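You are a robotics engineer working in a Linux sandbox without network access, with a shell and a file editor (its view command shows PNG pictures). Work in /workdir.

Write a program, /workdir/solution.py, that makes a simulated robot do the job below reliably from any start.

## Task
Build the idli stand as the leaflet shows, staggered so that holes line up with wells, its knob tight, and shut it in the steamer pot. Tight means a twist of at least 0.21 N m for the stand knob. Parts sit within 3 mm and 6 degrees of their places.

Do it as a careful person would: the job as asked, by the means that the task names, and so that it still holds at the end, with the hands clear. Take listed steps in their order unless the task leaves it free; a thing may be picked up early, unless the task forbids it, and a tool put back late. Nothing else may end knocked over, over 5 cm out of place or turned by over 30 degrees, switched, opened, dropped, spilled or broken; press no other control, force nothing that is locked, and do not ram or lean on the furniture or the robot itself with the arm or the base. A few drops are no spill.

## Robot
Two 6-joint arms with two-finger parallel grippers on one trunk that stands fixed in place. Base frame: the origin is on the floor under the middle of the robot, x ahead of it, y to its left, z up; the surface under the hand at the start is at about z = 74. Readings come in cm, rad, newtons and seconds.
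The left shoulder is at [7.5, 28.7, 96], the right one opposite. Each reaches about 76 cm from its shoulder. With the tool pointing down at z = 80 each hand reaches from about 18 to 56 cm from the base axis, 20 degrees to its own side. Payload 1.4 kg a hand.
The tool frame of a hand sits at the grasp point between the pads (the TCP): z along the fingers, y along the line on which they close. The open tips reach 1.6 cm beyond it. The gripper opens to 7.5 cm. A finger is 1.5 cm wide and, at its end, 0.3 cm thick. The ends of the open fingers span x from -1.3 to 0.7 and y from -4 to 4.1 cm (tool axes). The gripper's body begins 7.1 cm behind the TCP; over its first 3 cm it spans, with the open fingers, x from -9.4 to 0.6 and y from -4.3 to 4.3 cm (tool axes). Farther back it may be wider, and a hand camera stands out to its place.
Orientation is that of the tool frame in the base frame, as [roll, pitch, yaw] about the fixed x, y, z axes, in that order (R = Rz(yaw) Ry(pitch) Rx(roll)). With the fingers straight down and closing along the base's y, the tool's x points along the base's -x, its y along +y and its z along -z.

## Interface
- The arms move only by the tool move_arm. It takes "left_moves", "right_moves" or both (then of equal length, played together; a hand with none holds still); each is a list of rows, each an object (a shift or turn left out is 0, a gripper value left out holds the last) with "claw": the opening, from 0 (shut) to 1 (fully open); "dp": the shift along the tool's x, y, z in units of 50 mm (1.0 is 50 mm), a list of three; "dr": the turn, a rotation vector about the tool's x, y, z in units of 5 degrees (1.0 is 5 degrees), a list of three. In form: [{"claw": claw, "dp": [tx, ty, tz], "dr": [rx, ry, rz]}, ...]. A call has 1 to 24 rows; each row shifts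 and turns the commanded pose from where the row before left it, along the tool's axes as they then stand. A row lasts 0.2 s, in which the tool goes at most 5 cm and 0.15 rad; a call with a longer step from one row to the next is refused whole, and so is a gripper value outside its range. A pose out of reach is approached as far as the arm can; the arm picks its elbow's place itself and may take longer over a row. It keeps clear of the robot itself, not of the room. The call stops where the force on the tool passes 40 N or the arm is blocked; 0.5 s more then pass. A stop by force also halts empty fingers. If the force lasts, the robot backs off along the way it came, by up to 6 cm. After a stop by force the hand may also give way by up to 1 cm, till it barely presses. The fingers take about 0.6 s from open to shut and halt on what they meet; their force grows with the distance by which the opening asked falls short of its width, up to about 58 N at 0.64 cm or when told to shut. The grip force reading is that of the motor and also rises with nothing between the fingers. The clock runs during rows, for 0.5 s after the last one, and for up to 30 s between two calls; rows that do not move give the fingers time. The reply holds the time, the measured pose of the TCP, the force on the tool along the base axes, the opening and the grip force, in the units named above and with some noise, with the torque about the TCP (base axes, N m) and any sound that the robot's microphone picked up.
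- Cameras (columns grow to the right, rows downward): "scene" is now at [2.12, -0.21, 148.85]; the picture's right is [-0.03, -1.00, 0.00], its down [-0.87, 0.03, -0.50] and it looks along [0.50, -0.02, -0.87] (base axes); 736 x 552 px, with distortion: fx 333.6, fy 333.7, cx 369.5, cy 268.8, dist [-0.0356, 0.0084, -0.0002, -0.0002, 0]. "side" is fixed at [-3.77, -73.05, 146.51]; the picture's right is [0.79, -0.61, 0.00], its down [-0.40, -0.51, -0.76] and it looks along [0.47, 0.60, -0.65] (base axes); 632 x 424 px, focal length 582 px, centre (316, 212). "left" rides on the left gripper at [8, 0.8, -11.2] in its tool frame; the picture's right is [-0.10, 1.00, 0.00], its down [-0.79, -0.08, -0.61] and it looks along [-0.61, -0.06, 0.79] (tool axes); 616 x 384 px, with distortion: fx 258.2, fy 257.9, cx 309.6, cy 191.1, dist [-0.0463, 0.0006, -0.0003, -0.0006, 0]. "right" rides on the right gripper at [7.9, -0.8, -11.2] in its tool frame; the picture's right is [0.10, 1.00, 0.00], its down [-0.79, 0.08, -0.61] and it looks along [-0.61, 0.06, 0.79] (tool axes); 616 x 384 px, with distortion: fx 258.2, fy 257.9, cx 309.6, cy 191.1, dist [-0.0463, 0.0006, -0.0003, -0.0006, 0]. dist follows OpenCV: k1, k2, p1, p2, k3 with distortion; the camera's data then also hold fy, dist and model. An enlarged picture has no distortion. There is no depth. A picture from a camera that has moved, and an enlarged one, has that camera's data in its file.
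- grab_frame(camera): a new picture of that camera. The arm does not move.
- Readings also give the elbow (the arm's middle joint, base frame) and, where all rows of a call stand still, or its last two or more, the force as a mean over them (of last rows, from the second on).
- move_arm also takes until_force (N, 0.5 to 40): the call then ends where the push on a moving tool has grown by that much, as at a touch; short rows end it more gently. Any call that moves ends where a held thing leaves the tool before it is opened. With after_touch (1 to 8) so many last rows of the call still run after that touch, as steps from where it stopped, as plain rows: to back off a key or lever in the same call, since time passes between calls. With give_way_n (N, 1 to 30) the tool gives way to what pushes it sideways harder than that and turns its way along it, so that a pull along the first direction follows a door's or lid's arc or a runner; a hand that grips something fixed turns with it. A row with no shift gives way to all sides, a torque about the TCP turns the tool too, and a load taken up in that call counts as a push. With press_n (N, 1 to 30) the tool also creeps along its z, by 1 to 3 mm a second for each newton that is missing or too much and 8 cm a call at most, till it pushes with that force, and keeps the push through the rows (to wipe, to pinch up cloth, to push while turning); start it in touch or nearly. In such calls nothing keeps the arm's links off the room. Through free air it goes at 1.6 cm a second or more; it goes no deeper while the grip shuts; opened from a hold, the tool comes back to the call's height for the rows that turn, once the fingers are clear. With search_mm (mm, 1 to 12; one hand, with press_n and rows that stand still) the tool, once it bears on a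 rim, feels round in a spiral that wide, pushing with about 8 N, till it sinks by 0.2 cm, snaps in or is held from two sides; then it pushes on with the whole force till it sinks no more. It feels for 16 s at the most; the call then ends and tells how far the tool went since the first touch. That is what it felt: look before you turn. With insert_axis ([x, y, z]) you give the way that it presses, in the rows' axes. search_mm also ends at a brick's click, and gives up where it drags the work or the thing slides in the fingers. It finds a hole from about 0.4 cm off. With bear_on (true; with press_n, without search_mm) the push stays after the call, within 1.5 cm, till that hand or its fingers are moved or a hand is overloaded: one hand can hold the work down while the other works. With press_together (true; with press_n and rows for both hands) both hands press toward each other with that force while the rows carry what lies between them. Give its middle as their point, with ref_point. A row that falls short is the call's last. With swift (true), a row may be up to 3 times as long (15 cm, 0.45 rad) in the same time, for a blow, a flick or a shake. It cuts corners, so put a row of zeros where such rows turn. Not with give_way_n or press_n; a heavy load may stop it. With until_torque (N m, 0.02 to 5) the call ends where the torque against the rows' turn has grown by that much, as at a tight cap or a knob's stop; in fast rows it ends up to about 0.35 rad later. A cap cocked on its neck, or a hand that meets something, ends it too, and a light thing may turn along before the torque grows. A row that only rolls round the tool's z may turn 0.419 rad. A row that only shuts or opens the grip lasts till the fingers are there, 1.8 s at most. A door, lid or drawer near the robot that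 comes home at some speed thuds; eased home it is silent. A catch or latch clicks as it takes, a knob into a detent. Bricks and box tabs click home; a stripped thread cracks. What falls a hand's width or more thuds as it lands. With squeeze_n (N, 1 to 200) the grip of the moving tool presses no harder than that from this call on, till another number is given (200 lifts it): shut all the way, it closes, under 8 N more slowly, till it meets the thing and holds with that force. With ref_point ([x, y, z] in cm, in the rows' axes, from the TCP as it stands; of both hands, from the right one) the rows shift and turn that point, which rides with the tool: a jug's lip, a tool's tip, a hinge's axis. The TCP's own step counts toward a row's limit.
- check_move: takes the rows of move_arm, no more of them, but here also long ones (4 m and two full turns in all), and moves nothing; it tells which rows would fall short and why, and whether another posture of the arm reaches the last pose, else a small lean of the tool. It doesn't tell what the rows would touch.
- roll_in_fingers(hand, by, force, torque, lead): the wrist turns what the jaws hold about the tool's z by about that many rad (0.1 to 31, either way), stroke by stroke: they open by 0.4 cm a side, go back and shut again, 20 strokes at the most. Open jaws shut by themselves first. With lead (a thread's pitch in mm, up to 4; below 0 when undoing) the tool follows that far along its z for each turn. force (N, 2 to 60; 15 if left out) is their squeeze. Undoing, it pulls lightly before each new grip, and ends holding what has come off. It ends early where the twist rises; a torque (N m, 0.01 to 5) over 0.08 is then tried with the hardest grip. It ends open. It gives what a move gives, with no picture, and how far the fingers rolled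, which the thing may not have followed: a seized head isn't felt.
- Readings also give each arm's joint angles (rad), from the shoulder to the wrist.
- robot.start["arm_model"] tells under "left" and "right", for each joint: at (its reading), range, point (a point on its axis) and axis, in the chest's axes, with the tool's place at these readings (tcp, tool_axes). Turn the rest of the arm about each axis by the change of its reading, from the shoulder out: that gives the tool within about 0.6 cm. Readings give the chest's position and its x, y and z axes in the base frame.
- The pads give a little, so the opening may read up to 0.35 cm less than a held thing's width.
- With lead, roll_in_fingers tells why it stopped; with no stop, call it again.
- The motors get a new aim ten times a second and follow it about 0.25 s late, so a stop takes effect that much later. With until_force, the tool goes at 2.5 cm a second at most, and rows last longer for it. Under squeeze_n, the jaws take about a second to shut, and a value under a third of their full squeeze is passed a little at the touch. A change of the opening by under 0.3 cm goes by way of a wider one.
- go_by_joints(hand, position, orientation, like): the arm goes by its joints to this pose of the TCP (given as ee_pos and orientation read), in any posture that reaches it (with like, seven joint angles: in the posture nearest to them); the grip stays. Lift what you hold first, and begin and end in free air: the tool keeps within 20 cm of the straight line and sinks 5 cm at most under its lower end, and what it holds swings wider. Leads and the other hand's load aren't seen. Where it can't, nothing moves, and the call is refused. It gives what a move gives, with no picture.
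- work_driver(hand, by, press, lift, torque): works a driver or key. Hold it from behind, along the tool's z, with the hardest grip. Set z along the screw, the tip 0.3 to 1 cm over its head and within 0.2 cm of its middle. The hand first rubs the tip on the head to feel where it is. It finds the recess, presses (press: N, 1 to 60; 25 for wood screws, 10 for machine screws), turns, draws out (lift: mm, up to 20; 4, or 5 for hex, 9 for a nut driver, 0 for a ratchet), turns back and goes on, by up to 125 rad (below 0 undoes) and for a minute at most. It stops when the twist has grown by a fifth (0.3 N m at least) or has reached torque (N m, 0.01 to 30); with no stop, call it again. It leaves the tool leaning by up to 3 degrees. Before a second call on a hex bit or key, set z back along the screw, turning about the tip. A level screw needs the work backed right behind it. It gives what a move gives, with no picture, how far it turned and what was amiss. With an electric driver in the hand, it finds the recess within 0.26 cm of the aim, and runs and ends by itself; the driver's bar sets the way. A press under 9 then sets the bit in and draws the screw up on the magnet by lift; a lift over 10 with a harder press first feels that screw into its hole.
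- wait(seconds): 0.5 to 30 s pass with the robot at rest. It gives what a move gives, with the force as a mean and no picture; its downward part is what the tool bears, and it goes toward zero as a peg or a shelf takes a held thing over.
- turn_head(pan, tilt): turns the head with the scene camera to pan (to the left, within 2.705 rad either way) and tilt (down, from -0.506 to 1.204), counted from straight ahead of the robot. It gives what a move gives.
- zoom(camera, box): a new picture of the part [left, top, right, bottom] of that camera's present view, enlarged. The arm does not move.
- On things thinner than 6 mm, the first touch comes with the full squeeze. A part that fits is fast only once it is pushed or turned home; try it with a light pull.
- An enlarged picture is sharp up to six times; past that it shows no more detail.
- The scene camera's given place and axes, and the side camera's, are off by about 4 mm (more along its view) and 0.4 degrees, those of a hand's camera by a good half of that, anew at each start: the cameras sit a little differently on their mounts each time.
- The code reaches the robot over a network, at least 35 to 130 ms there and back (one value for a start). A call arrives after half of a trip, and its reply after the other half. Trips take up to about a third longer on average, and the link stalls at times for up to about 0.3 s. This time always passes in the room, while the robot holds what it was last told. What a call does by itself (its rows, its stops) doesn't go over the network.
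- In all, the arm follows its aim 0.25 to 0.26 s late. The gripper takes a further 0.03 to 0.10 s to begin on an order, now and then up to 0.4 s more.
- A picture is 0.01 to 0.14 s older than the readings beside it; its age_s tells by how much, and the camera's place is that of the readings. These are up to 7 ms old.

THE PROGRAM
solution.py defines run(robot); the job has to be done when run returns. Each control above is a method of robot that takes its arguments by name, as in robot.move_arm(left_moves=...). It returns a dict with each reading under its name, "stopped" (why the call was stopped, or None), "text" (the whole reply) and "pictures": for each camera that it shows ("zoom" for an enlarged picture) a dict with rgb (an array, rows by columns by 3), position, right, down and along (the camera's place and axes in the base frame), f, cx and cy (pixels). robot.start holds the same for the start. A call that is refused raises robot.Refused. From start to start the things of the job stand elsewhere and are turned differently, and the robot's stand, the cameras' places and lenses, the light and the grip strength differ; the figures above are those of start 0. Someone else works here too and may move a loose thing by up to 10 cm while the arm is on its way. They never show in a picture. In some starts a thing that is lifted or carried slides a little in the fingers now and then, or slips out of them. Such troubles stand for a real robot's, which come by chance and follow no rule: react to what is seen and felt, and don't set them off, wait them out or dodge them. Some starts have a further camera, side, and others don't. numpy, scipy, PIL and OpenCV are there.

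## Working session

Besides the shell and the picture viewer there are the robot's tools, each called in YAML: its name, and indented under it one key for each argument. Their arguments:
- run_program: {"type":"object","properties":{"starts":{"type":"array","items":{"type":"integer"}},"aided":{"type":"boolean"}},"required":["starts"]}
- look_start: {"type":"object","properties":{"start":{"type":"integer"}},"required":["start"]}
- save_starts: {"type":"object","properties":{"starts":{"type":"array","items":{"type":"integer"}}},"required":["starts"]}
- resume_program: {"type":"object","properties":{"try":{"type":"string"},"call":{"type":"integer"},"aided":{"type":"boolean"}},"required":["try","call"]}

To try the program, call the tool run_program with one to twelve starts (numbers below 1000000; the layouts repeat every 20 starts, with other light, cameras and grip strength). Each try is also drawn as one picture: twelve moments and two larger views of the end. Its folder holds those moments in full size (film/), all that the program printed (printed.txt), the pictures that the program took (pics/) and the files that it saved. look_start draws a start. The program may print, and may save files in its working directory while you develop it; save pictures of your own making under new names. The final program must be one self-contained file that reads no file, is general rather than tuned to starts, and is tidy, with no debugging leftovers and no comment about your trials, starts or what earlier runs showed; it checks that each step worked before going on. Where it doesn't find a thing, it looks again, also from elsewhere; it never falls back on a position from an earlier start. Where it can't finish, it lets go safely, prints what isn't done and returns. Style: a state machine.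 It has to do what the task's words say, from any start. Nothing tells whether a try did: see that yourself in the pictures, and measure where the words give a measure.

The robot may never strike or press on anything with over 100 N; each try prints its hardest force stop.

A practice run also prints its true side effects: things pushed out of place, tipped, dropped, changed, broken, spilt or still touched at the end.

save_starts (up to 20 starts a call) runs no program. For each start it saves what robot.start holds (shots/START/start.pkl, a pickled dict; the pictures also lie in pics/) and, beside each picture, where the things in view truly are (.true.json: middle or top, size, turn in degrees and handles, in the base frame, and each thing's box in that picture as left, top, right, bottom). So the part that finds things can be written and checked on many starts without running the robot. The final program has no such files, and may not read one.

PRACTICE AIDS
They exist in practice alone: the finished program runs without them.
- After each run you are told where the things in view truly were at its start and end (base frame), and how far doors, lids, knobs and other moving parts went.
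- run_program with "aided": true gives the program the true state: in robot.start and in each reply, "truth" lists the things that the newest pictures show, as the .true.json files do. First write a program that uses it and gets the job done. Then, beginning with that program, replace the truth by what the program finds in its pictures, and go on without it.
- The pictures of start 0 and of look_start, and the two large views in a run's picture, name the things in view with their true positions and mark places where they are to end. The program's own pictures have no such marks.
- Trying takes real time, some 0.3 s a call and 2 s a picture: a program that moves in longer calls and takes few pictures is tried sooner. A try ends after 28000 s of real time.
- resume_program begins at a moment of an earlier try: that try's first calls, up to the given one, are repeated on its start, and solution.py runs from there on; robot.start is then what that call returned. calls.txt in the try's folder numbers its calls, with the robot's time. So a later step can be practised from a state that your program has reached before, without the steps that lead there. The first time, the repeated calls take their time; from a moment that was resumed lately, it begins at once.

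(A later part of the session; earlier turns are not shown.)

```bash
cd /workdir; cat src/a_core.py src/b_vision.py
```

```text
"""Builds an idli stand as its leaflet shows and shuts it in the steamer pot.

Lengths are in cm and angles in rad. The world frame is the robot's base frame as the head
camera sees it, levelled on the plates that lie on the tray.
"""
import contextlib
import itertools
import time

import cv2
import numpy as np
from scipy.optimize import least_squares
from scipy.spatial import cKDTree
from scipy.spatial.transform import Rotation

UP = np.array([0.0, 0.0, 1.0])
DEG = np.pi / 180
TABLE = 74.0
TRAY_FLOOR = 0.4


class Trouble(Exception):
    """A step did not work; the state machine looks again and may try it anew."""


# ---------------------------------------------------------------- geometry

def rot_x(a):
    c, s = np.cos(a), np.sin(a)
    return np.array([[1.0, 0, 0], [0, c, -s], [0, s, c]])


def rot_y(a):
    c, s = np.cos(a), np.sin(a)
    return np.array([[c, 0, s], [0, 1.0, 0], [-s, 0, c]])


def rot_z(a):
    c, s = np.cos(a), np.sin(a)
    return np.array([[c, -s, 0], [s, c, 0], [0, 0, 1.0]])


def from_rotvec(v):
    return cv2.Rodrigues(np.asarray(v, float))[0]


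def to_rotvec(m):
    return Rotation.from_matrix(m).as_rotvec()


def wrap(a, period=2 * np.pi):
    return (a + period / 2) % period - period / 2


def flat(v):
    """Length of the level part of a vector."""
    v = np.asarray(v)
    return np.hypot(v[..., 0], v[..., 1])


def bearing(v):
    return np.arctan2(v[1], v[0])


def heading(a):
    return np.array([np.cos(a), np.sin(a), 0.0])


def ring(radius, z, count=12):
    angles = np.arange(count) * 2 * np.pi / count
    return np.column_stack([radius * np.cos(angles), radius * np.sin(angles), np.full(count, float(z))])


class Pose:
    """A rigid frame: its origin p and its axes, the columns of R."""

    def __init__(self, p, R=None):
        self.p = np.array(p, float)
        self.R = np.eye(3) if R is None else np.array(R, float)

    def __matmul__(self, other):
        return Pose(self.p + self.R @ other.p, self.R @ other.R)

    def inverse(self):
        return Pose(-self.R.T @ self.p, self.R.T)

    def apply(self, points):
        return np.asarray(points, float) @ self.R.T + self.p

    def local(self, points):
        return (np.asarray(points, float) - self.p) @ self.R

    def shifted(self, by):
        return Pose(self.p + by, self.R)

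    def nudged(self, twist):
        """Shifted by twist[:3] and turned about its origin by twist[3:], along the world's axes."""
        return Pose(self.p + twist[:3], from_rotvec(twist[3:]) @ self.R)

    def twist_from(self, other):
        return np.r_[self.p - other.p, to_rotvec(self.R @ other.R.T)]

    @property
    def yaw(self):
        return np.arctan2(self.R[1, 0] - self.R[0, 1], self.R[0, 0] + self.R[1, 1])

    @property
    def lean(self):
        return np.arccos(np.clip(self.R[2, 2], -1, 1))


def yawed(degrees):
    return [Pose(np.zeros(3), rot_z(angle * DEG)) for angle in degrees]


def leaning(radius, most, toward):
    """Poses of a disc that stands on its rim, leaning up to an angle every way that shows its face toward a direction."""
    poses = [Pose(radius * np.sin(lean) * UP, from_rotvec(lean * heading(direction)))
             for lean in np.arange(9 * DEG, most, 9 * DEG) for direction in np.arange(0, 360, 24) * DEG]
    return [pose for pose in poses if pose.R[:, 2] @ toward > 0.27 * np.linalg.norm(toward)]


def hand_axes(azimuth, tilt):
    """Tool axes with the fingers closing level and leaning from straight down toward an azimuth."""
    return rot_z(azimuth) @ rot_y(np.pi - tilt)


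# ---------------------------------------------------------------- kinematics

UPPER_ARM = 26.4
FOREARM = np.array([-6.0, 0.0, 24.5])
WRIST_LINK = 7.4
WRIST_TO_TCP = np.array([4.41, 0.0, 16.63])
JOINT_LOW = np.array([-2.58, -1.535, 0.45, -1.535, -1.535, -2.059])
JOINT_HIGH = np.array([2.58, 2.059, 3.054, 1.535, 1.535, 2.059])


def arm_frames(base, q):
    """Frames of the shoulder, the elbow, the two wrist joints and the TCP."""
    shoulder = Pose(base + 2.0 * heading(q[0]), rot_z(q[0]) @ rot_y(q[1]))
    elbow = Pose(shoulder.p + UPPER_ARM * shoulder.R[:, 2], shoulder.R @ rot_y(q[2]))
    pitch = Pose(elbow.apply(FOREARM), elbow.R @ rot_y(q[3]))
    wrist = Pose(pitch.p + WRIST_LINK * pitch.R[:, 2], pitch.R @ rot_x(q[4]) @ rot_z(q[5]))
    return shoulder, elbow, pitch, wrist, Pose(wrist.apply(WRIST_TO_TCP), wrist.R)


def arm_joints(base, tcp):
    """Joint angles for a pose of the TCP; out of reach the arm comes out stretched."""
    wrist = tcp.apply(-WRIST_TO_TCP) - base
    swing = bearing(wrist)
    m = rot_z(-swing) @ tcp.R
    pitch = np.arctan2(m[0, 2], m[2, 2]) % (2 * np.pi)
    out = flat(wrist) - 2.0 - WRIST_LINK * np.sin(pitch)
    up = wrist[2] - WRIST_LINK * np.cos(pitch)
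    fore = np.hypot(FOREARM[0], FOREARM[2])
    cos_bend = (out ** 2 + up ** 2 - UPPER_ARM ** 2 - fore ** 2) / (2 * UPPER_ARM * fore)
    bend = np.arccos(np.clip(cos_bend, -1, 1))
    lift = np.arctan2(out, up) - np.arctan2(fore * np.sin(bend), UPPER_ARM + fore * np.cos(bend))
    elbow = bend - np.arctan2(FOREARM[0], FOREARM[2])
    return np.array([swing, lift, elbow, pitch - lift - elbow,
                     -np.arcsin(np.clip(m[1, 2], -1, 1)), np.arctan2(m[1, 0], m[1, 1])])


# ---------------------------------------------------------------- pictures

def picture_pose(picture):
    axes = np.column_stack([picture["right"], picture["down"], picture["along"]])
    return Pose(picture["position"], Rotation.from_matrix(axes).as_matrix())


class View:
    """A picture with its camera's pose in the world."""

    def __init__(self, picture, pose):
        self.pose = pose
        self.rgb = np.ascontiguousarray(picture["rgb"], np.uint8)
        self.size = np.array(self.rgb.shape[1::-1])
        self.focal = np.array([picture["f"], picture.get("fy", picture["f"])], float)
        self.centre = np.array([picture["cx"], picture["cy"]], float)
        self.dist = np.array(picture.get("dist", np.zeros(5)), float)

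    def project(self, points):
        local = self.pose.local(points)
        xy = local[..., :2] / np.maximum(local[..., 2:], 0.1)
        if self.dist.any():
            r2 = np.minimum((xy ** 2).sum(-1, keepdims=True), 3.0)
            xy = xy * (1 + self.dist[0] * r2 + self.dist[1] * r2 ** 2)
        return xy * self.focal + self.centre

    def border(self, pixels):
        """How far pixels lie inside the picture."""
        return np.minimum(pixels, self.size - pixels).min(-1)

    def scale(self, point):
        """Pixels to the cm at a point."""
        return self.focal[0] / max(self.pose.local(point)[2], 1.0)

    def sample(self, pixels, image=None):
        pixels = np.asarray(pixels, np.float32)
        return cv2.remap(self.rgb if image is None else image, pixels[..., 0], pixels[..., 1],
                         cv2.INTER_LINEAR, borderMode=cv2.BORDER_REPLICATE).astype(np.float32)

    def grey(self, points):
        return self.sample(self.project(points)[None])[0].mean(1)

    def darkness(self, point, radius, other):
        """How much darker a level ring about a point is than another; 1 at most."""
        dark, bright = (np.median(self.grey(point + ring(size, 0, 24))) for size in (radius, other))
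        return 1 - (dark + 5) / (bright + 5)

    def dark_spots(self, point):
        """Middles of the dark spots on bright ground that would be under 1 cm wide at a point."""
        grey, width = self.rgb.mean(2), max(9, self.scale(point))
        kernel = cv2.getStructuringElement(cv2.MORPH_ELLIPSE, (int(width) | 1,) * 2)
        ground = cv2.morphologyEx(grey, cv2.MORPH_CLOSE, kernel)
        depth = ground - grey
        mask = (depth > 0.25 * ground) & (ground > 60)
        count, labels, stats, _ = cv2.connectedComponentsWithStats(mask.astype(np.uint8))
        rows, cols = np.nonzero(mask)
        label, weight = labels[rows, cols], depth[rows, cols]
        total = np.bincount(label, weight, count) + 1e-9
        middles = np.column_stack([np.bincount(label, weight * cols, count) / total,
                                   np.bincount(label, weight * rows, count) / total])
        w, h, area = stats[:, 2], stats[:, 3], stats[:, 4]
        return middles[(area >= 4) & (np.maximum(w, h) < width) & (area > 0.45 * w * h)]


def blurred(image, sigma):
    return cv2.GaussianBlur(image.astype(np.float32), (0, 0), sigma)


def edge_field(rgb, floor=3.0):
    """Each pixel's edge as a complex number: up to 1 long, at twice the angle of its gradient."""
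    squares = grey = power = 0
    for channel in cv2.split(rgb):
        soft = blurred(channel, 0.8)
        square = (cv2.Sobel(soft, -1, 1, 0, scale=0.125) + 1j * cv2.Sobel(soft, -1, 0, 1, scale=0.125)) ** 2
        squares, power, grey = squares + square, power + np.abs(square), grey + soft / 3
    return squares / (power + 3 * (floor * (0.3 + grey / 150)) ** 2)


def refine(view, pose, twist, points, targets, normals, noise, sigma):
    """Improves the twist of a frame so that its points fall on target pixels, along the normals."""
    for _ in range(3):
        moved = pose.nudged(twist)
        world = moved.apply(points)
        pixels = view.project(world)
        slope = np.column_stack([((view.project(world + 0.01 * axis) - pixels) * normals).sum(1) / 0.01
                                 for axis in np.eye(3)])
        jacobian = np.c_[slope, np.cross(world - moved.p, slope)] * sigma / noise
        miss = ((targets - pixels) * normals).sum(1) / noise
        weighted = jacobian.T / (1 + (miss / 2) ** 2)
        twist = twist + sigma * np.linalg.solve(weighted @ jacobian + np.eye(6), weighted @ miss - twist / sigma)
    return twist


def fit_spots(view, spots, pose, points, sigma, reach, rolls=(0.0,)):
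    """Moves a frame till its points fall on spots in the picture.

    sigma holds the prior's six deviations, reach how many pixels the guess may be off and rolls
    the turns of the picture to try. Returns the frame and the mask of the points that were matched.
    """
    scale = view.scale(pose.apply(points.mean(0)))
    best = pose, np.zeros(len(points), bool)
    if len(spots) < 6:
        return best
    tree, guess, leads = cKDTree(spots), view.project(pose.apply(points)), []
    for roll in rolls:
        rolled = (guess - guess.mean(0)) @ rot_z(roll)[:2, :2] + guess.mean(0)
        shifts = (spots[None] - rolled[:, None]).reshape(-1, 2)
        shifts = shifts[np.hypot(*shifts.T) < reach]
        if len(shifts):
            votes = cKDTree(shifts).query_ball_point(shifts, 0.35 * scale, return_length=True)
            for _ in range(3):
                shift = shifts[np.argmax(votes)]
                leads.append((votes.max(), rolled + shift))
                votes = np.where(np.hypot(*(shifts - shift).T) < 0.6 * scale, 0, votes)
    tight = max(1.2, 0.06 * scale)
    for _, pixels in sorted(leads, key=lambda lead: -lead[0])[:8]:
        twist = np.zeros(6)
        for gate in (0.45 * scale, 0.45 * scale, 0.4 * scale, 0.3 * scale, 0.15 * scale, tight):
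            gap, nearest = tree.query(pixels)
            used = gap < gate
            if used.sum() < 5:
                break
            twist = refine(view, pose, twist, points[used].repeat(2, 0), spots[nearest[used]].repeat(2, 0),
                           np.tile(np.eye(2), (used.sum(), 1)), 0.25 * gate, sigma)
            pixels = view.project(pose.nudged(twist).apply(points))
        else:
            used = tree.query(pixels)[0] < tight
            if used.sum() > best[1].sum():
                best = pose.nudged(twist), used
    return best


class Outline:
    """The edges that a round thing shows.

    An arc (radius, height, bulge, first, last) runs between two angles, in degrees from its point
    nearest the camera, on both sides; a bead's outline bulges out, or in, by the bead's radius.
    A wall (radius, low, high) gives the two upright edges of a cylinder. Or else bright discs
    (middle, radius) lie round the axis and tell how the thing is turned. grain is the finest detail
    that counts; turns are the changes of a guessed pose that a search tries.
    """

    def __init__(self, grain, arcs=(), walls=(), discs=(), turns=None):
        self.grain, self.arcs, self.walls, self.discs, self.turns = grain, arcs, walls, discs, turns or yawed([0])
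        self.shows_yaw = bool(discs or turns)
        self.middle = np.mean([arc[1] for arc in arcs] + [middle[2] for middle, _ in discs]) * UP

    def seen_from(self, eye):
        """Points on the edges and the edges' directions, for a camera at a point of the thing's frame."""
        points, tangents = [], []
        for radius, height, bulge, first, last in self.arcs:
            count = int(np.clip((last - first) * DEG * radius / (3 * self.grain), 3, 60))
            angles = (first + (last - first) * (np.arange(count) + 0.5) / count) * DEG
            angles = bearing(eye) + np.r_[angles, -angles]
            out = np.column_stack([np.cos(angles), np.sin(angles), 0 * angles])
            middle, along = radius * out + height * UP, np.cross(UP, out)
            across = np.cross(along, eye - middle) * np.sign(eye[2] - height)
            points.append(middle + bulge * across / np.linalg.norm(across, axis=1, keepdims=True))
            tangents.append(along)
        for radius, low, high in self.walls:
            heights = np.linspace(low, high, int(np.clip((high - low) / (3 * self.grain), 3, 30)))
            for side in (-1, 1):
                foot = radius * heading(bearing(eye) + side * np.arccos(min(radius / flat(eye), 1)))
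                points.append(foot + heights[:, None] * UP)
                tangents.append(np.tile(UP, (len(heights), 1)))
        for middle, radius in self.discs:
            points.append(middle + ring(radius, 0, 40))
            tangents.append(np.cross(UP, ring(1, 0, 40)))
        return np.vstack(points), np.vstack(tangents)

    def in_picture(self, view, pose):
        """The edges' points in the thing's frame, their pixels and their normals in the picture."""
        points, tangents = self.seen_from(pose.local(view.pose.p))
        pixels = view.project(pose.apply(points))
        along = view.project(pose.apply(points + 0.01 * tangents)) - pixels
        return points, pixels, along[:, ::-1] * [1, -1] / (np.linalg.norm(along, axis=1, keepdims=True) + 1e-9)

    def search(self, view, pose, reach):
        """The turned pose and the shift in the picture, up to a reach in cm, that lay the outline best on edges."""
        scale = view.scale(pose.apply(self.middle))
        shrink = max(self.grain * scale / 1.2, 1.0)
        span = int(reach * scale / shrink) + 1
        field = edge_field(cv2.resize(view.rgb, None, fx=1 / shrink, fy=1 / shrink, interpolation=cv2.INTER_AREA))
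        field = np.pad(field, 2 * span + 2)
        poses = [pose @ turn for turn in self.turns]
        totals = np.zeros((len(poses), 2 * span + 1, 2 * span + 1))
        for turned, total in zip(poses, totals):
            _, pixels, normals = self.in_picture(view, turned)
            corners = np.round((pixels + 0.5) / shrink - 0.5).astype(int) + span + 2
            for (x, y), slant in zip(corners, (normals @ [1, -1j]) ** 2):
                window = field[max(y, 0):y + 2 * span + 1, max(x, 0):x + 2 * span + 1]
                if window.shape == total.shape:
                    total += (window * slant).real
        offsets = np.moveaxis(np.mgrid[-span:span + 1, -span:span + 1][::-1], 0, -1)
        totals *= 1 - 0.15 * (offsets ** 2).sum(-1) / span ** 2
        best, row, column = np.unravel_index(np.argmax(totals), totals.shape)
        return poses[best], offsets[row, column] * shrink

    def fit(self, view, pose, sigma, reach):
        """Moves a pose till the outline lies on the picture's edges; also tells what share of it does."""
        grain = max(self.grain * view.scale(pose.apply(self.middle)), 1.2)
        sigma = sigma if self.shows_yaw else np.r_[sigma[:5], 1e-3]
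        soft = blurred(view.rgb, max(0.25 * grain, 0.7))
        (pose, shift), twist, share = self.search(view, pose, reach), np.zeros(6), 0.0
        for gate in np.array([7.0, 5.0, 3.0] * bool(self.discs) + [2.0, 2.0, 1.5, 1.0, 0.7, 0.5]) * grain:
            points, pixels, normals = self.in_picture(view, pose.nudged(twist))
            pixels, shift = pixels + shift, 0
            offsets, found = nearest_edges(view, soft, pixels, normals, gate, bool(self.discs))
            if found.sum() < 8:
                return pose, 0.0
            share = found.mean()
            twist = refine(view, pose, twist, points[found], (pixels + offsets[:, None] * normals)[found],
                           normals[found], 0.4 * gate, sigma)
        return pose.nudged(twist), share


class LyingOutline(Outline):
    """The edges of a round thing that lies along the x axis of its frame.

    ends holds its outline as if it stood with +x up, and with -x up; the one that faces the camera counts.
    """

    def __init__(self, ends, turns):
        super().__init__(ends[0].grain, ends[0].arcs, turns=turns)
        self.ends, self.middle = ends, np.zeros(3)

    def seen_from(self, eye):
        axes = rot_y(np.copysign(np.pi / 2, eye[0]))
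        return [vectors @ axes.T for vectors in self.ends[int(eye[0] < 0)].seen_from(eye @ axes)]


def nearest_edges(view, image, pixels, normals, gate, rising):
    """For each pixel, how far along its normal a clear edge that runs its way lies, and whether one does.

    With rising, only edges count across which the picture gets brighter along the normal.
    """
    steps = np.linspace(-gate - 1.5, gate + 1.5, 31)
    line = pixels[:, None] + steps[:, None] * normals[:, None]

    def slope(direction):
        ahead, behind = (view.sample(line + sign * direction[:, None], image) for sign in (0.7, -0.7))
        return (ahead - behind) / (0.3 + (ahead + behind).mean(2, keepdims=True) / 300)

    across, along = slope(normals), slope(normals[:, ::-1] * [1, -1])
    across, along = np.linalg.norm(np.maximum(across, 0) if rising else across, axis=2), np.linalg.norm(along, axis=2)
    before, here, after = across[:, :-2], across[:, 1:-1], across[:, 2:]
    peaks = (here >= before) & (here > after) & (here > 4.0) & (along[:, 1:-1] < 0.55 * here)
    offsets = steps[1:-1] + (steps[1] - steps[0]) * (after - before) / np.maximum(4 * here - 2 * (before + after), 1e-6)
    merit = np.where(peaks & (np.abs(offsets) < gate), np.sqrt(here) * np.exp(-(offsets / (gate + 1)) ** 2), 0)
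    best = np.arange(len(pixels)), merit.argmax(1)
    return offsets[best], (merit[best] > 0) & (view.border(pixels) > gate + 2)


class Chart:
    """The table from straight above, put together from enlarged pictures taken from one place."""

    CORNER, CELL, SHAPE = np.array([10.0, -80.0]), 0.1, (900, 1400)

    def __init__(self, views):
        self.views, self.eye, self.fields = views, views[0].pose.p, {}
        self.rgb = np.zeros(self.SHAPE + (3,), np.uint8)
        to_table = np.array([[0, self.CELL, self.CORNER[0]], [self.CELL, 0, self.CORNER[1]], [0, 0, TABLE]])
        for view in views:
            lens = np.array([[view.focal[0], 0, view.centre[0]], [0, view.focal[1], view.centre[1]], [0, 0, 1]])
            warp = lens @ view.pose.R.T @ (to_table - np.outer(self.eye, [0, 0, 1]))
            cv2.warpPerspective(view.rgb, warp, self.SHAPE[::-1], self.rgb,
                                cv2.INTER_LINEAR | cv2.WARP_INVERSE_MAP, cv2.BORDER_TRANSPARENT)

    def swell(self, height):
        """How much larger than life the chart shows what is at a height over the table."""
        return (self.eye[2] - TABLE) / (self.eye[2] - TABLE - height)

    def field(self, shrink):
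        if shrink not in self.fields:
            small = cv2.resize(self.rgb, None, fx=1 / shrink, fy=1 / shrink, interpolation=cv2.INTER_AREA)
            self.fields[shrink] = edge_field(small, 3.0 * shrink ** 0.5)
        return self.fields[shrink]

    def rings(self, radii, height, shrink):
        """For each cell, how clearly level rings at a height show about it, from 0 to 1."""
        radii = np.array(radii) * self.swell(height) / (self.CELL * shrink)
        half = int(radii.max()) + 3
        rows, cols = np.mgrid[-half:half + 1, -half:half + 1]
        weight = sum(np.exp(-(np.hypot(rows, cols) - radius) ** 2 / 0.8) for radius in radii)
        kernel = weight / weight.sum() * np.exp(2j * np.arctan2(rows, cols))
        field = self.field(shrink)
        return sum(cv2.filter2D(part(field), -1, part(kernel), borderType=cv2.BORDER_CONSTANT)
                   for part in (np.real, np.imag))

    def blots(self):
        """For every other cell, how much darker a patch 2 cm wide about it is than its surroundings, up to 1."""
        grey = cv2.resize(self.rgb, None, fx=0.5, fy=0.5, interpolation=cv2.INTER_AREA).mean(2)
        patch = blurred(grey, 3)
        ground = cv2.morphologyEx(patch, cv2.MORPH_CLOSE, cv2.getStructuringElement(cv2.MORPH_ELLIPSE, (29, 29)))
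        return (1 - (patch + 5) / (ground + 5)) * (patch < 100) + (100 - patch) / 1000

    def peaks(self, score, height, least, apart):
        """Where the feet of the things stand that score best, with their scores."""
        shrink = self.SHAPE[0] / len(score)
        size = int(apart / (self.CELL * shrink)) | 1
        cells = np.argwhere((score > least) & (score == cv2.dilate(score, np.ones((size, size)))))
        places = self.CORNER + ((cells + 0.5) * shrink - 0.5) * self.CELL
        places = self.eye[:2] + (places - self.eye[:2]) / self.swell(height)
        return sorted(((score[tuple(cell)], np.r_[place, TABLE]) for cell, place in zip(cells, places)),
                      key=lambda peak: -peak[0])

    def bare_table(self, seeds):
        """For every other cell, whether it shows the same even surface as most of a ring of seeds."""
        small = cv2.resize(self.rgb, None, fx=0.5, fy=0.5, interpolation=cv2.INTER_AREA)
        logs = np.log(blurred(small, 0.8) + 16)
        tones = np.dstack([logs.mean(2), 2 * (logs[..., 0] - logs[..., 2])])
        rough = np.linalg.norm(cv2.morphologyEx(tones, cv2.MORPH_GRADIENT, np.ones((3, 3))), axis=2)
        even = cv2.erode((rough < 0.17).astype(np.uint8), np.ones((3, 3)))
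        labels = cv2.connectedComponents(even, connectivity=4)[1]
        keep = []
        for points in seeds:
            cells = np.clip((points[:, :2] - self.CORNER) / (2 * self.CELL), 0, np.array(even.shape) - 1).astype(int)
            keep.append(np.bincount(labels[cells[:, 0], cells[:, 1]], minlength=2)[1:].argmax() + 1)
        return np.isin(labels, keep)
```

```bash
cd /workdir; cat src/c_things.py src/d_arm.py
```

```text
# ---------------------------------------------------------------- the things

ROD_TOP = 16.3
COLLAR_TOP = 1.6
SPACER_HEIGHT = 2.0
HUB_HEIGHT = 1.3
TIER = SPACER_HEIGHT + HUB_HEIGHT
TIERS = 4
KNOB_SEAT = COLLAR_TOP + TIERS * TIER
THREAD_LENGTH = 0.6  # from where the knob rests on the thread to its seat
WELL_DEPTH = 1.0
PLATE_RADIUS = 7.65
POT_RIM = 15.5
POT_FLOOR = 0.4
LID_SEAT = 14.7
STAGGER, PLATE_PERIOD = 60 * DEG, 120 * DEG
WELLS = [4.35 * heading(angle * DEG) + 0.02 * UP for angle in (60, 180, 300)]
HOLES = np.array([radius * heading((angle + group) * DEG) + 0.1 * UP for group in (0, 120, 240)
                  for radius, angle in [(4.0, 0), (5.2, -8), (5.2, 8), (6.4, -14), (6.4, 0), (6.4, 14)]])


class Kind:
    """A round part; heights count from its foot, a plate's from the foot of its hub.

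    body lists (radius, top) of upright cylinders that enclose it and hull (radius, height) of the
    rings that lead when it is carried. outline is what the head sees of it and handle what a hand's
    camera sees. The fingers' tips take it at the height grip, where it is width thick; they open
    wider by slack. A part that has fallen over counts from a point of its axis; feet tells how far
    along that axis the ends are on which it can be stood.
    """

    def __init__(self, name, body, hull=(), outline=None, handle=None, grip=0.0, width=0.0, squeeze=0.0, weight=0.0,
                 slack=1.5, feet=()):
        self.name, self.body, self.outline, self.handle = name, body, outline, handle or outline
        self.grip, self.width, self.squeeze, self.weight = grip, width, squeeze, weight
        self.hull = np.vstack([np.zeros((0, 3))] + [ring(r, z, 20 if r > 2 else 4) for r, z in hull])
        self.radius = max(radius for radius, _ in body)
        self.opening, self.small, self.feet = width + slack, self.radius < 3, feet


ROD_END = [(0.197, 16.3, 0, 0, 180), (0.197, 16.3, 0, 90, 180)]
ROD = Outline(0.025, ROD_END + [(0.287, 14.7, 0, 0, 70), (0.287, 14.7, 0, 5, 65)], [(0.29, 14.0, 16.1)])
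ROD_IN_HUB = Outline(0.03, ROD_END + [(0.88, KNOB_SEAT, 0, 0, 150)], [(0.29, 15.0, 16.1), (0.9, 13.8, 14.7)])
ROD_TIP = Outline(0.025, ROD_END, [(0.283, 15.0, 16.1)] * 2)
THREADED_SPACER = Outline(0.04, [(0.765, 1.97, 0, 0, 150)], [(0.792, 0.3, 1.9)])
BARE_SEAT = Outline(0.04, [(0.377, 0, 0, 0, 100)], [(0.293, 0.2, 1.9)])
SPACER = Kind(
    "spacer", [(0.8, SPACER_HEIGHT)], [(0.8, 0)],
    Outline(0.06, [(0.762, 1.97, 0, 0, 180), (0.395, 1.97, 0, 0, 180)]),
    Outline(0.04, [(0.783, 1.97, 0, 0, 180), (0.377, 1.97, 0, 0, 180), (0.795, 0, 0, 0, 80)], [(0.792, 0.1, 1.9)]),
    grip=1.1, width=1.6, squeeze=30, weight=0.2)
SPACER_ENDS = [Outline(0.06, [(0.78, 0.99, 0, 0, 180), (0.78, -0.99, 0, 0, 85)], [(0.78, -0.89, 0.89)] * 2)] * 2
LYING_SPACER = Kind(
    "lying spacer", [(1.25, 0.8)], [(1.2, -0.76)],
    LyingOutline(SPACER_ENDS, yawed(range(-90, 90, 10))), LyingOutline(SPACER_ENDS, yawed([-8, 0, 8])),
    grip=-0.6, width=1.6, squeeze=30, weight=0.2, slack=2.2, feet=(-1.0, 1.0))
PLATE = Kind(
    "plate", [(PLATE_RADIUS, 0.3), (0.9, HUB_HEIGHT)], [(PLATE_RADIUS, -0.2), (6.0, -WELL_DEPTH)],
    Outline(0.08, discs=[(well, 2.635) for well in WELLS], turns=yawed(range(-60, 60, 3))),
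    grip=0.4, width=1.8, squeeze=50, weight=1.3)
KNOB = Kind(
    "knob", [(1.5, 3.3)], [(1.0, 0)],
    Outline(0.1, [(1.315, 2.962, 0.16, 90, 180), (1.478, 1.874, 0, 0, 80)], [(1.51, 1.95, 2.85)]),
    Outline(0.06, [(1.315, 2.962, 0.16, 90, 180), (1.478, 1.874, 0, 0, 80), (0.874, 0, 0, 0, 80)],
            [(1.51, 1.95, 2.85), (0.851, 0.1, 1.0)]),
    grip=1.7, width=3.0, squeeze=40, weight=0.2)
KNOB_ENDS = [Outline(0.08, [(0.874, 2.45, 0, 90, 180), (1.478, 0.58, 0, 90, 135), (1.315, -0.51, 0.16, 0, 85)],
                     [(1.48, -0.4, 0.5), (0.83, 1.2, 2.35)] * 2),
             Outline(0.08, [(1.315, 0.51, 0.16, 90, 180), (1.478, -0.58, 0, 45, 85), (0.874, -2.45, 0, 0, 85)],
                     [(1.48, -0.5, 0.4), (0.83, -2.35, -1.2)] * 2)]
LYING_KNOB = Kind(  # it rests on the rim of its head, or droops onto its stem as well
    "lying knob", [(2.5, 1.5)], [(1.5, -1.45)],
    LyingOutline(KNOB_ENDS, [turn @ Pose(np.zeros(3), rot_y(droop * DEG))
                             for turn in yawed(range(0, 360, 10)) for droop in (0, 18)]),
    LyingOutline(KNOB_ENDS, yawed([-8, 0, 8])),
    grip=-0.6, width=3.0, squeeze=40, weight=0.2, slack=2.0, feet=(2.45,))
LID = Kind(
    "lid", [(9.1, 1.6), (7.5, 3.2), (5.0, 4.7), (1.7, 8.0)], [(9.1, 0)],
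    Outline(0.1, [(8.99, 0.885, 0.123, 0, 130), (8.99, 0.885, -0.123, 0, 110), (1.22, 7.22, 0.35, 80, 180)]),
    Outline(0.04, [(1.228, 7.185, 0.35, 90, 180), (1.354, 6.27, 0.2, 0, 90)], [(1.56, 6.5, 7.1)]),
    grip=6.0, width=3.2, squeeze=50, weight=2.2)
POT = Kind(
    "pot", [(9.1, POT_RIM)], outline=Outline(0.1, [(8.895, 15.44, 0.174, 0, 180), (8.895, 15.44, -0.174, 0, 180)]))
POT_HANDLE = Kind("pot handle", [(2.4, 13.5)])
STAND = Kind(
    "stand", [(5.6, 0.6), (1.0, COLLAR_TOP), (0.8, ROD_TOP)], [(5.6, 0), (PLATE_RADIUS, 2.6)],
    Outline(0.08, [(5.41, 0.33, 0, 0, 180), (0.82, 1.66, 0, 0, 130)], [(0.29, 4, 16)]), ROD,
    grip=ROD_TOP - 1.2, width=0.6, squeeze=58, weight=1.0)
BUILT_STAND = Kind(  # its heights count from the foot of its knob
    "built stand", [(PLATE_RADIUS, -1.0), (1.5, 3.3)], [(5.6, -KNOB_SEAT), (PLATE_RADIUS, -12.0), (PLATE_RADIUS, -6.0)],
    KNOB.handle, grip=1.9, width=3.0, squeeze=58, weight=6.3)


class Thing:
    def __init__(self, kind, pose):
        self.kind, self.pose = kind, pose

    @property
    def p(self):
        return self.pose.p

    def cylinders(self):
        return [(*self.pose.apply(top * UP)[:2], radius, self.pose.apply(top * UP)[2] + radius * np.sin(self.pose.lean))
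                for radius, top in self.kind.body]


def plate_height(tier):
    """Of a plate's hub over the stand's foot; the lowest plate is tier 1."""
    return COLLAR_TOP + tier * TIER - HUB_HEIGHT


def deviations(level, height, lean, yaw=1e-3):
    return np.array([level, level, height, lean, lean, yaw])


# ---------------------------------------------------------------- the arms

FULL_OPENING = 7.5
STIFFNESS = np.array([8000, 8000, 8000, 1000, 1000, 1000])  # N cm to the rad
STICTION = np.array([2.5, 5.5, 3.5, 4.3, 3.8, 3.5]) / 1000  # how far friction keeps a joint behind its command
TIP = np.array([0.7, 0.0, 1.6])  # between the fingers' foremost corners, in the TCP's frame

# Joint offsets, base shift, camera shift, camera turn and the give of four joints under gravity.
ERROR_MEAN = np.r_[np.zeros(15), np.array([0.2, 0.3, 0.5, 0.1]) * DEG]
ERROR_SIGMA = np.r_[np.array([0.7, 1, 1, 4, 3, 4]) * DEG, 1.5, 1, 1, [0.3] * 3,
                    [0.3 * DEG] * 3, np.array([0.2, 0.5, 0.4, 0.3]) * DEG]


class Arm:
    """One arm with its gripper and camera. Poses given to it are those of the fingers' tip.

    load is the thing that it holds, with its pose in the tip's frame; way_out is the pose to which
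    it has to withdraw before it may go anywhere else.
    """

    def __init__(self, robot, side):
        self.robot, self.side = robot, side
        start = robot.start
        axis = start["arm_model"][side]["point"][0]
        self.base = np.array([axis[0], axis[1], 0.0]) + start["chest position"]
        self.error = ERROR_MEAN.copy()
        self.take_readings(start)
        self.aim, self.goal = self.reading, self.pose
        self.trim = np.zeros(6)
        self.weight = 0.0
        self.load = self.way_out = None
        self.parked = self.adrift = self.shaking = False
        self.mount = self.reading.inverse() @ picture_pose(start["pictures"][side])
        self.lens = View(start["pictures"][side], Pose(np.zeros(3)))

    def take_readings(self, reply):
        turn = Rotation.from_euler("xyz", reply[self.side + "_orientation"])
        self.reading = Pose(reply[self.side + "_ee_pos"], turn.as_matrix())
        self.opening = reply[self.side + "_gripper_width"]
        self.angles = list(reply[self.side + "_joint angles"])
        self.torque = np.array(reply[self.side + "_wrist_torque"])
        self.stopped = reply["stopped"] or ("out of reach" if "out of reach" in reply["text"] else None)

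    # From the motors' readings to true poses and back.

    @staticmethod
    def joint_errors(q, error):
        fore = q[1] + q[2]
        hand = np.sin(fore + q[3]) * np.cos(q[4])
        elbow = 0.98 * np.sin(fore) - 0.24 * np.cos(fore) + 0.3 * hand
        loads = np.array([1.3 * np.sin(q[1]) + elbow, elbow, hand, np.sin(q[4])])
        return error[:6] + np.r_[0, loads * error[15:], 0]

    def true_tcp(self, reading, error):
        q = arm_joints(self.base, reading)
        return arm_frames(self.base + error[6:9], q + self.joint_errors(q, error))[-1]

    def true_mount(self, error):
        return self.mount.nudged(error[9:15])

    def camera_pose(self, reading, error):
        return self.true_tcp(reading, error) @ self.true_mount(error)

    def joints_for(self, pose):
        """The motors' angles that bring the tip to a pose."""
        q = arm_joints(self.base + self.error[6:9], pose @ Pose(-TIP))
        return q - self.joint_errors(q - self.error[:6], self.error)

    def margin(self, pose):
        """How far the nearest joint stays from its end at a pose; below 0 out of reach."""
        q = self.joints_for(pose)
        return min((q - JOINT_LOW).min(), (JOINT_HIGH - q).min())

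    @property
    def pose(self):
        return self.true_tcp(self.reading, self.error) @ Pose(TIP)

    @property
    def eye(self):
        """The camera's pose in the tip's frame."""
        return Pose(-TIP) @ self.true_mount(self.error)

    # Moving.

    def aim_for(self, pose, weight, ways=0.0):
        """The command for a pose, led by what the soft joints give to a weight and to friction.

        ways tells for each joint, from -1 to 1, which way it is turning.
        """
        q = self.joints_for(pose.nudged(self.trim))
        shoulder, elbow, pitch, wrist, tcp = arm_frames(self.base, q)
        hinges = [(shoulder, 1), (elbow, 1), (pitch, 1), (pitch, 0), (wrist, 2)]
        lift = [np.cross(frame.R[:, axis], tcp.apply(TIP) - frame.p)[2] for frame, axis in hinges]
        return arm_frames(self.base, q + ways * STICTION + weight * np.r_[0, lift] / STIFFNESS)[-1]

    def rows_through(self, aims):
        steps = [last.inverse() @ aim for last, aim in zip([self.aim] + aims, aims)]
        return [{"dp": (step.p / 5).tolist(), "dr": (to_rotvec(step.R) / (5 * DEG)).tolist()} for step in steps]

    def allows(self, poses):
        """Asks the robot whether the arm can pass through the poses."""
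        rows = self.rows_through([self.aim_for(pose, self.weight) for pose in poses[::-len(poses) // 20][::-1]])
        return "fall short" not in self.robot.check_move(**{self.side + "_moves": rows})["text"]

    def send(self, rows, **options):
        self.take_readings(self.robot.move_arm(**{self.side + "_moves": rows}, **options))
        self.parked, self.shaking = False, True
        lost = self.load if self.load and self.opening < max(self.load.kind.width - 0.9, 0.15) else None
        if lost:
            self.load, self.weight = None, 0.0
        if self.stopped:
            self.goal, self.trim, self.weight, self.adrift = self.pose, np.zeros(6), max(self.weight, 0.0), True
            self.aim = self.aim_for(self.goal, self.weight)
        if lost:
            raise Trouble(f"the {lost.kind.name} has slipped out of the fingers")
        if self.stopped and "until_torque" not in options:
            raise Trouble(f"the {self.side} arm was stopped: {self.stopped}")

    def realign(self):
        """After a stop the robot's own aim is not known; in free air this sets it anew."""
        angles = Rotation.from_matrix(self.aim.R).as_euler("xyz")
        self.take_readings(self.robot.go_by_joints(hand=self.side, position=self.aim.p.tolist(),
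                                                   orientation=angles.tolist(), like=self.angles))
        self.adrift = False

    def follow(self, poses, opening=None, stride=4.8, **options):
        """Passes through the poses, one to a row, or in more rows where the command's step exceeds the stride."""
        aims, angles, ways = [], arm_joints(self.base, self.reading), np.zeros(6)
        for pose in poses:
            before, angles = angles, self.joints_for(pose)
            ways = np.clip(ways + (angles - before) / 0.002, -1, 1)
            last = aims[-1] if aims else self.aim
            twist = self.aim_for(pose, self.weight, ways).twist_from(last)
            count = int(max(np.linalg.norm(twist[:3]) / stride, np.linalg.norm(twist[3:]) / 0.145)) + 1
            aims += [last.nudged(twist * (k + 1) / count) for k in range(count)]
        self.goal = poses[-1]
        for first in range(0, len(aims), 24):
            rows = self.rows_through(aims[first:first + 24])
            self.aim = aims[first:first + 24][-1]
            if opening is not None:
                rows[0]["claw"] = opening / FULL_OPENING
            self.send(rows, **options)
            if self.stopped:
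                return

    def slide(self, to, speed=8.0, **options):
        """Goes straight to a pose, at a speed in cm a second."""
        twist = to.twist_from(self.goal)
        length = max(np.linalg.norm(twist[:3]), 25 * np.linalg.norm(twist[3:]))
        count = int(length / (0.2 * speed)) + 1
        self.follow([self.goal.nudged(twist * (k + 1) / count) for k in range(count)], **options)

    @property
    def lag(self):
        """The twist from where the tip is to where it should be."""
        return self.goal.twist_from(self.pose)

    def turn_about(self, point, angle, step=8 * DEG, **options):
        """Swings the hand about the upright through a point."""
        angles = np.linspace(0, angle, int(abs(angle) / step) + 2)[1:]
        self.follow([Pose(point, rot_z(a)) @ self.goal.shifted(-point) for a in angles], **options)

    def settle(self, within=0.07, tries=4):
        """In free air, leads the command by what the joints fall short, till the tip is at its goal."""
        for _ in range(tries):
            miss = np.linalg.norm(self.lag[:3] * [1, 1, 0.5])
            if miss < within:
                break
            if miss > 2.5:
                raise Trouble(f"something holds the {self.side} arm back")
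            self.trim = self.trim + (0.5 if miss < 0.25 else 0.9) * self.lag
            self.follow([self.goal] * 2)

    def sink(self, pose, heights, axis=UP):
        """Comes down through some heights over a pose, in free air up to the last, learning from each step."""
        for height in heights:
            self.trim = self.trim + np.clip(0.4 * self.lag, -0.5, 0.5)
            self.slide(pose.shifted(height * axis), 5)

    def bear(self, weight):
        """Takes up a weight in newtons where the hand is; below 0 it presses down."""
        for step in np.linspace(self.weight, weight, int(np.ceil(abs(weight - self.weight) / 7.5)) + 1)[1:]:
            slight, self.weight = abs(step - self.weight) < 0.5, step
            if not slight:
                self.follow([self.goal], stride=0.8)

    def most_press(self, pose):
        """The hardest push at a pose whose command lies near enough not to be taken for a blocked arm."""
        slack = self.aim_for(pose, 0.0).p - self.aim_for(pose, -20.0).p
        return 20.0 * 10.5 / np.linalg.norm(slack)

    def grip(self, opening, **options):
        self.send([{"claw": opening / FULL_OPENING}, {}], **options)

    def release(self, opening):
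        """Opens the fingers, if need be again after a stop."""
        self.load, self.weight = None, 0.0
        for _ in range(3):
            with contextlib.suppress(Trouble):
                self.follow([self.goal] * 3, opening)
            if self.opening > opening - 0.5:
                return
        raise Trouble(f"the {self.side} fingers don't open")

    @property
    def load_pose(self):
        return self.pose @ self.load.pose

    def tip_for(self, pose):
        """The tip's pose that brings the load to a pose."""
        return pose @ self.load.pose.inverse()

    # Looking.

    def look(self, point, radius):
        """An enlarged view of a ball about a point, taken once the hand has come to rest."""
        if self.shaking:
            time.sleep(0.3)
            self.shaking = False
        self.lens.pose = self.camera_pose(self.reading, self.error)
        picture = take_picture(self.robot, self.side, self.lens, point, radius)
        self.reading = picture_pose(picture) @ self.mount.inverse()
        return View(picture, self.camera_pose(self.reading, self.error))

    def calibrate(self, sightings):
        """Fits the arm's errors to pairs of a reading and the camera's true pose."""
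        noise = np.r_[[0.1] * 3, [0.15 * DEG] * 3]

        def misfit(error):
            misses = [self.camera_pose(reading, error).twist_from(seen) / noise for reading, seen in sightings]
            return np.r_[np.concatenate(misses), (error - ERROR_MEAN) / ERROR_SIGMA]

        fit = least_squares(misfit, self.error, x_scale=ERROR_SIGMA, loss="soft_l1", f_scale=2.0)
        self.error = fit.x
        self.goal = self.true_tcp(self.aim, self.error) @ Pose(TIP)
        return np.abs(fit.fun[:6 * len(sightings)]).reshape(-1, 6).max(1)


def take_picture(robot, camera, lens, point=None, radius=None):
    if point is None:
        return robot.grab_frame(camera=camera)["pictures"][camera]
    half = np.clip(radius * lens.scale(point), lens.size[1] / 12, lens.size[1] / 2) * lens.size / lens.size[1]
    middle = np.clip(lens.project(point), half, lens.size - half)
    box = np.r_[middle - half, middle + half]
    return robot.zoom(camera=camera, box=[int(round(v)) for v in box])["pictures"]["zoom"]


class Head:
    """The scene camera; level is the correction that its given pose needs."""

    def __init__(self, robot):
        self.robot = robot
        self.level = Pose(np.zeros(3))
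        self.lens = View(robot.start["pictures"]["scene"], picture_pose(robot.start["pictures"]["scene"]))

    def look(self, point=None, radius=None):
        picture = take_picture(self.robot, "scene", self.lens, point, radius)
        view = View(picture, self.level @ picture_pose(picture))
        if point is None:
            self.lens = view
        return view

    def correct(self, by):
        self.level = by @ self.level
        self.lens.pose = by @ self.lens.pose
```

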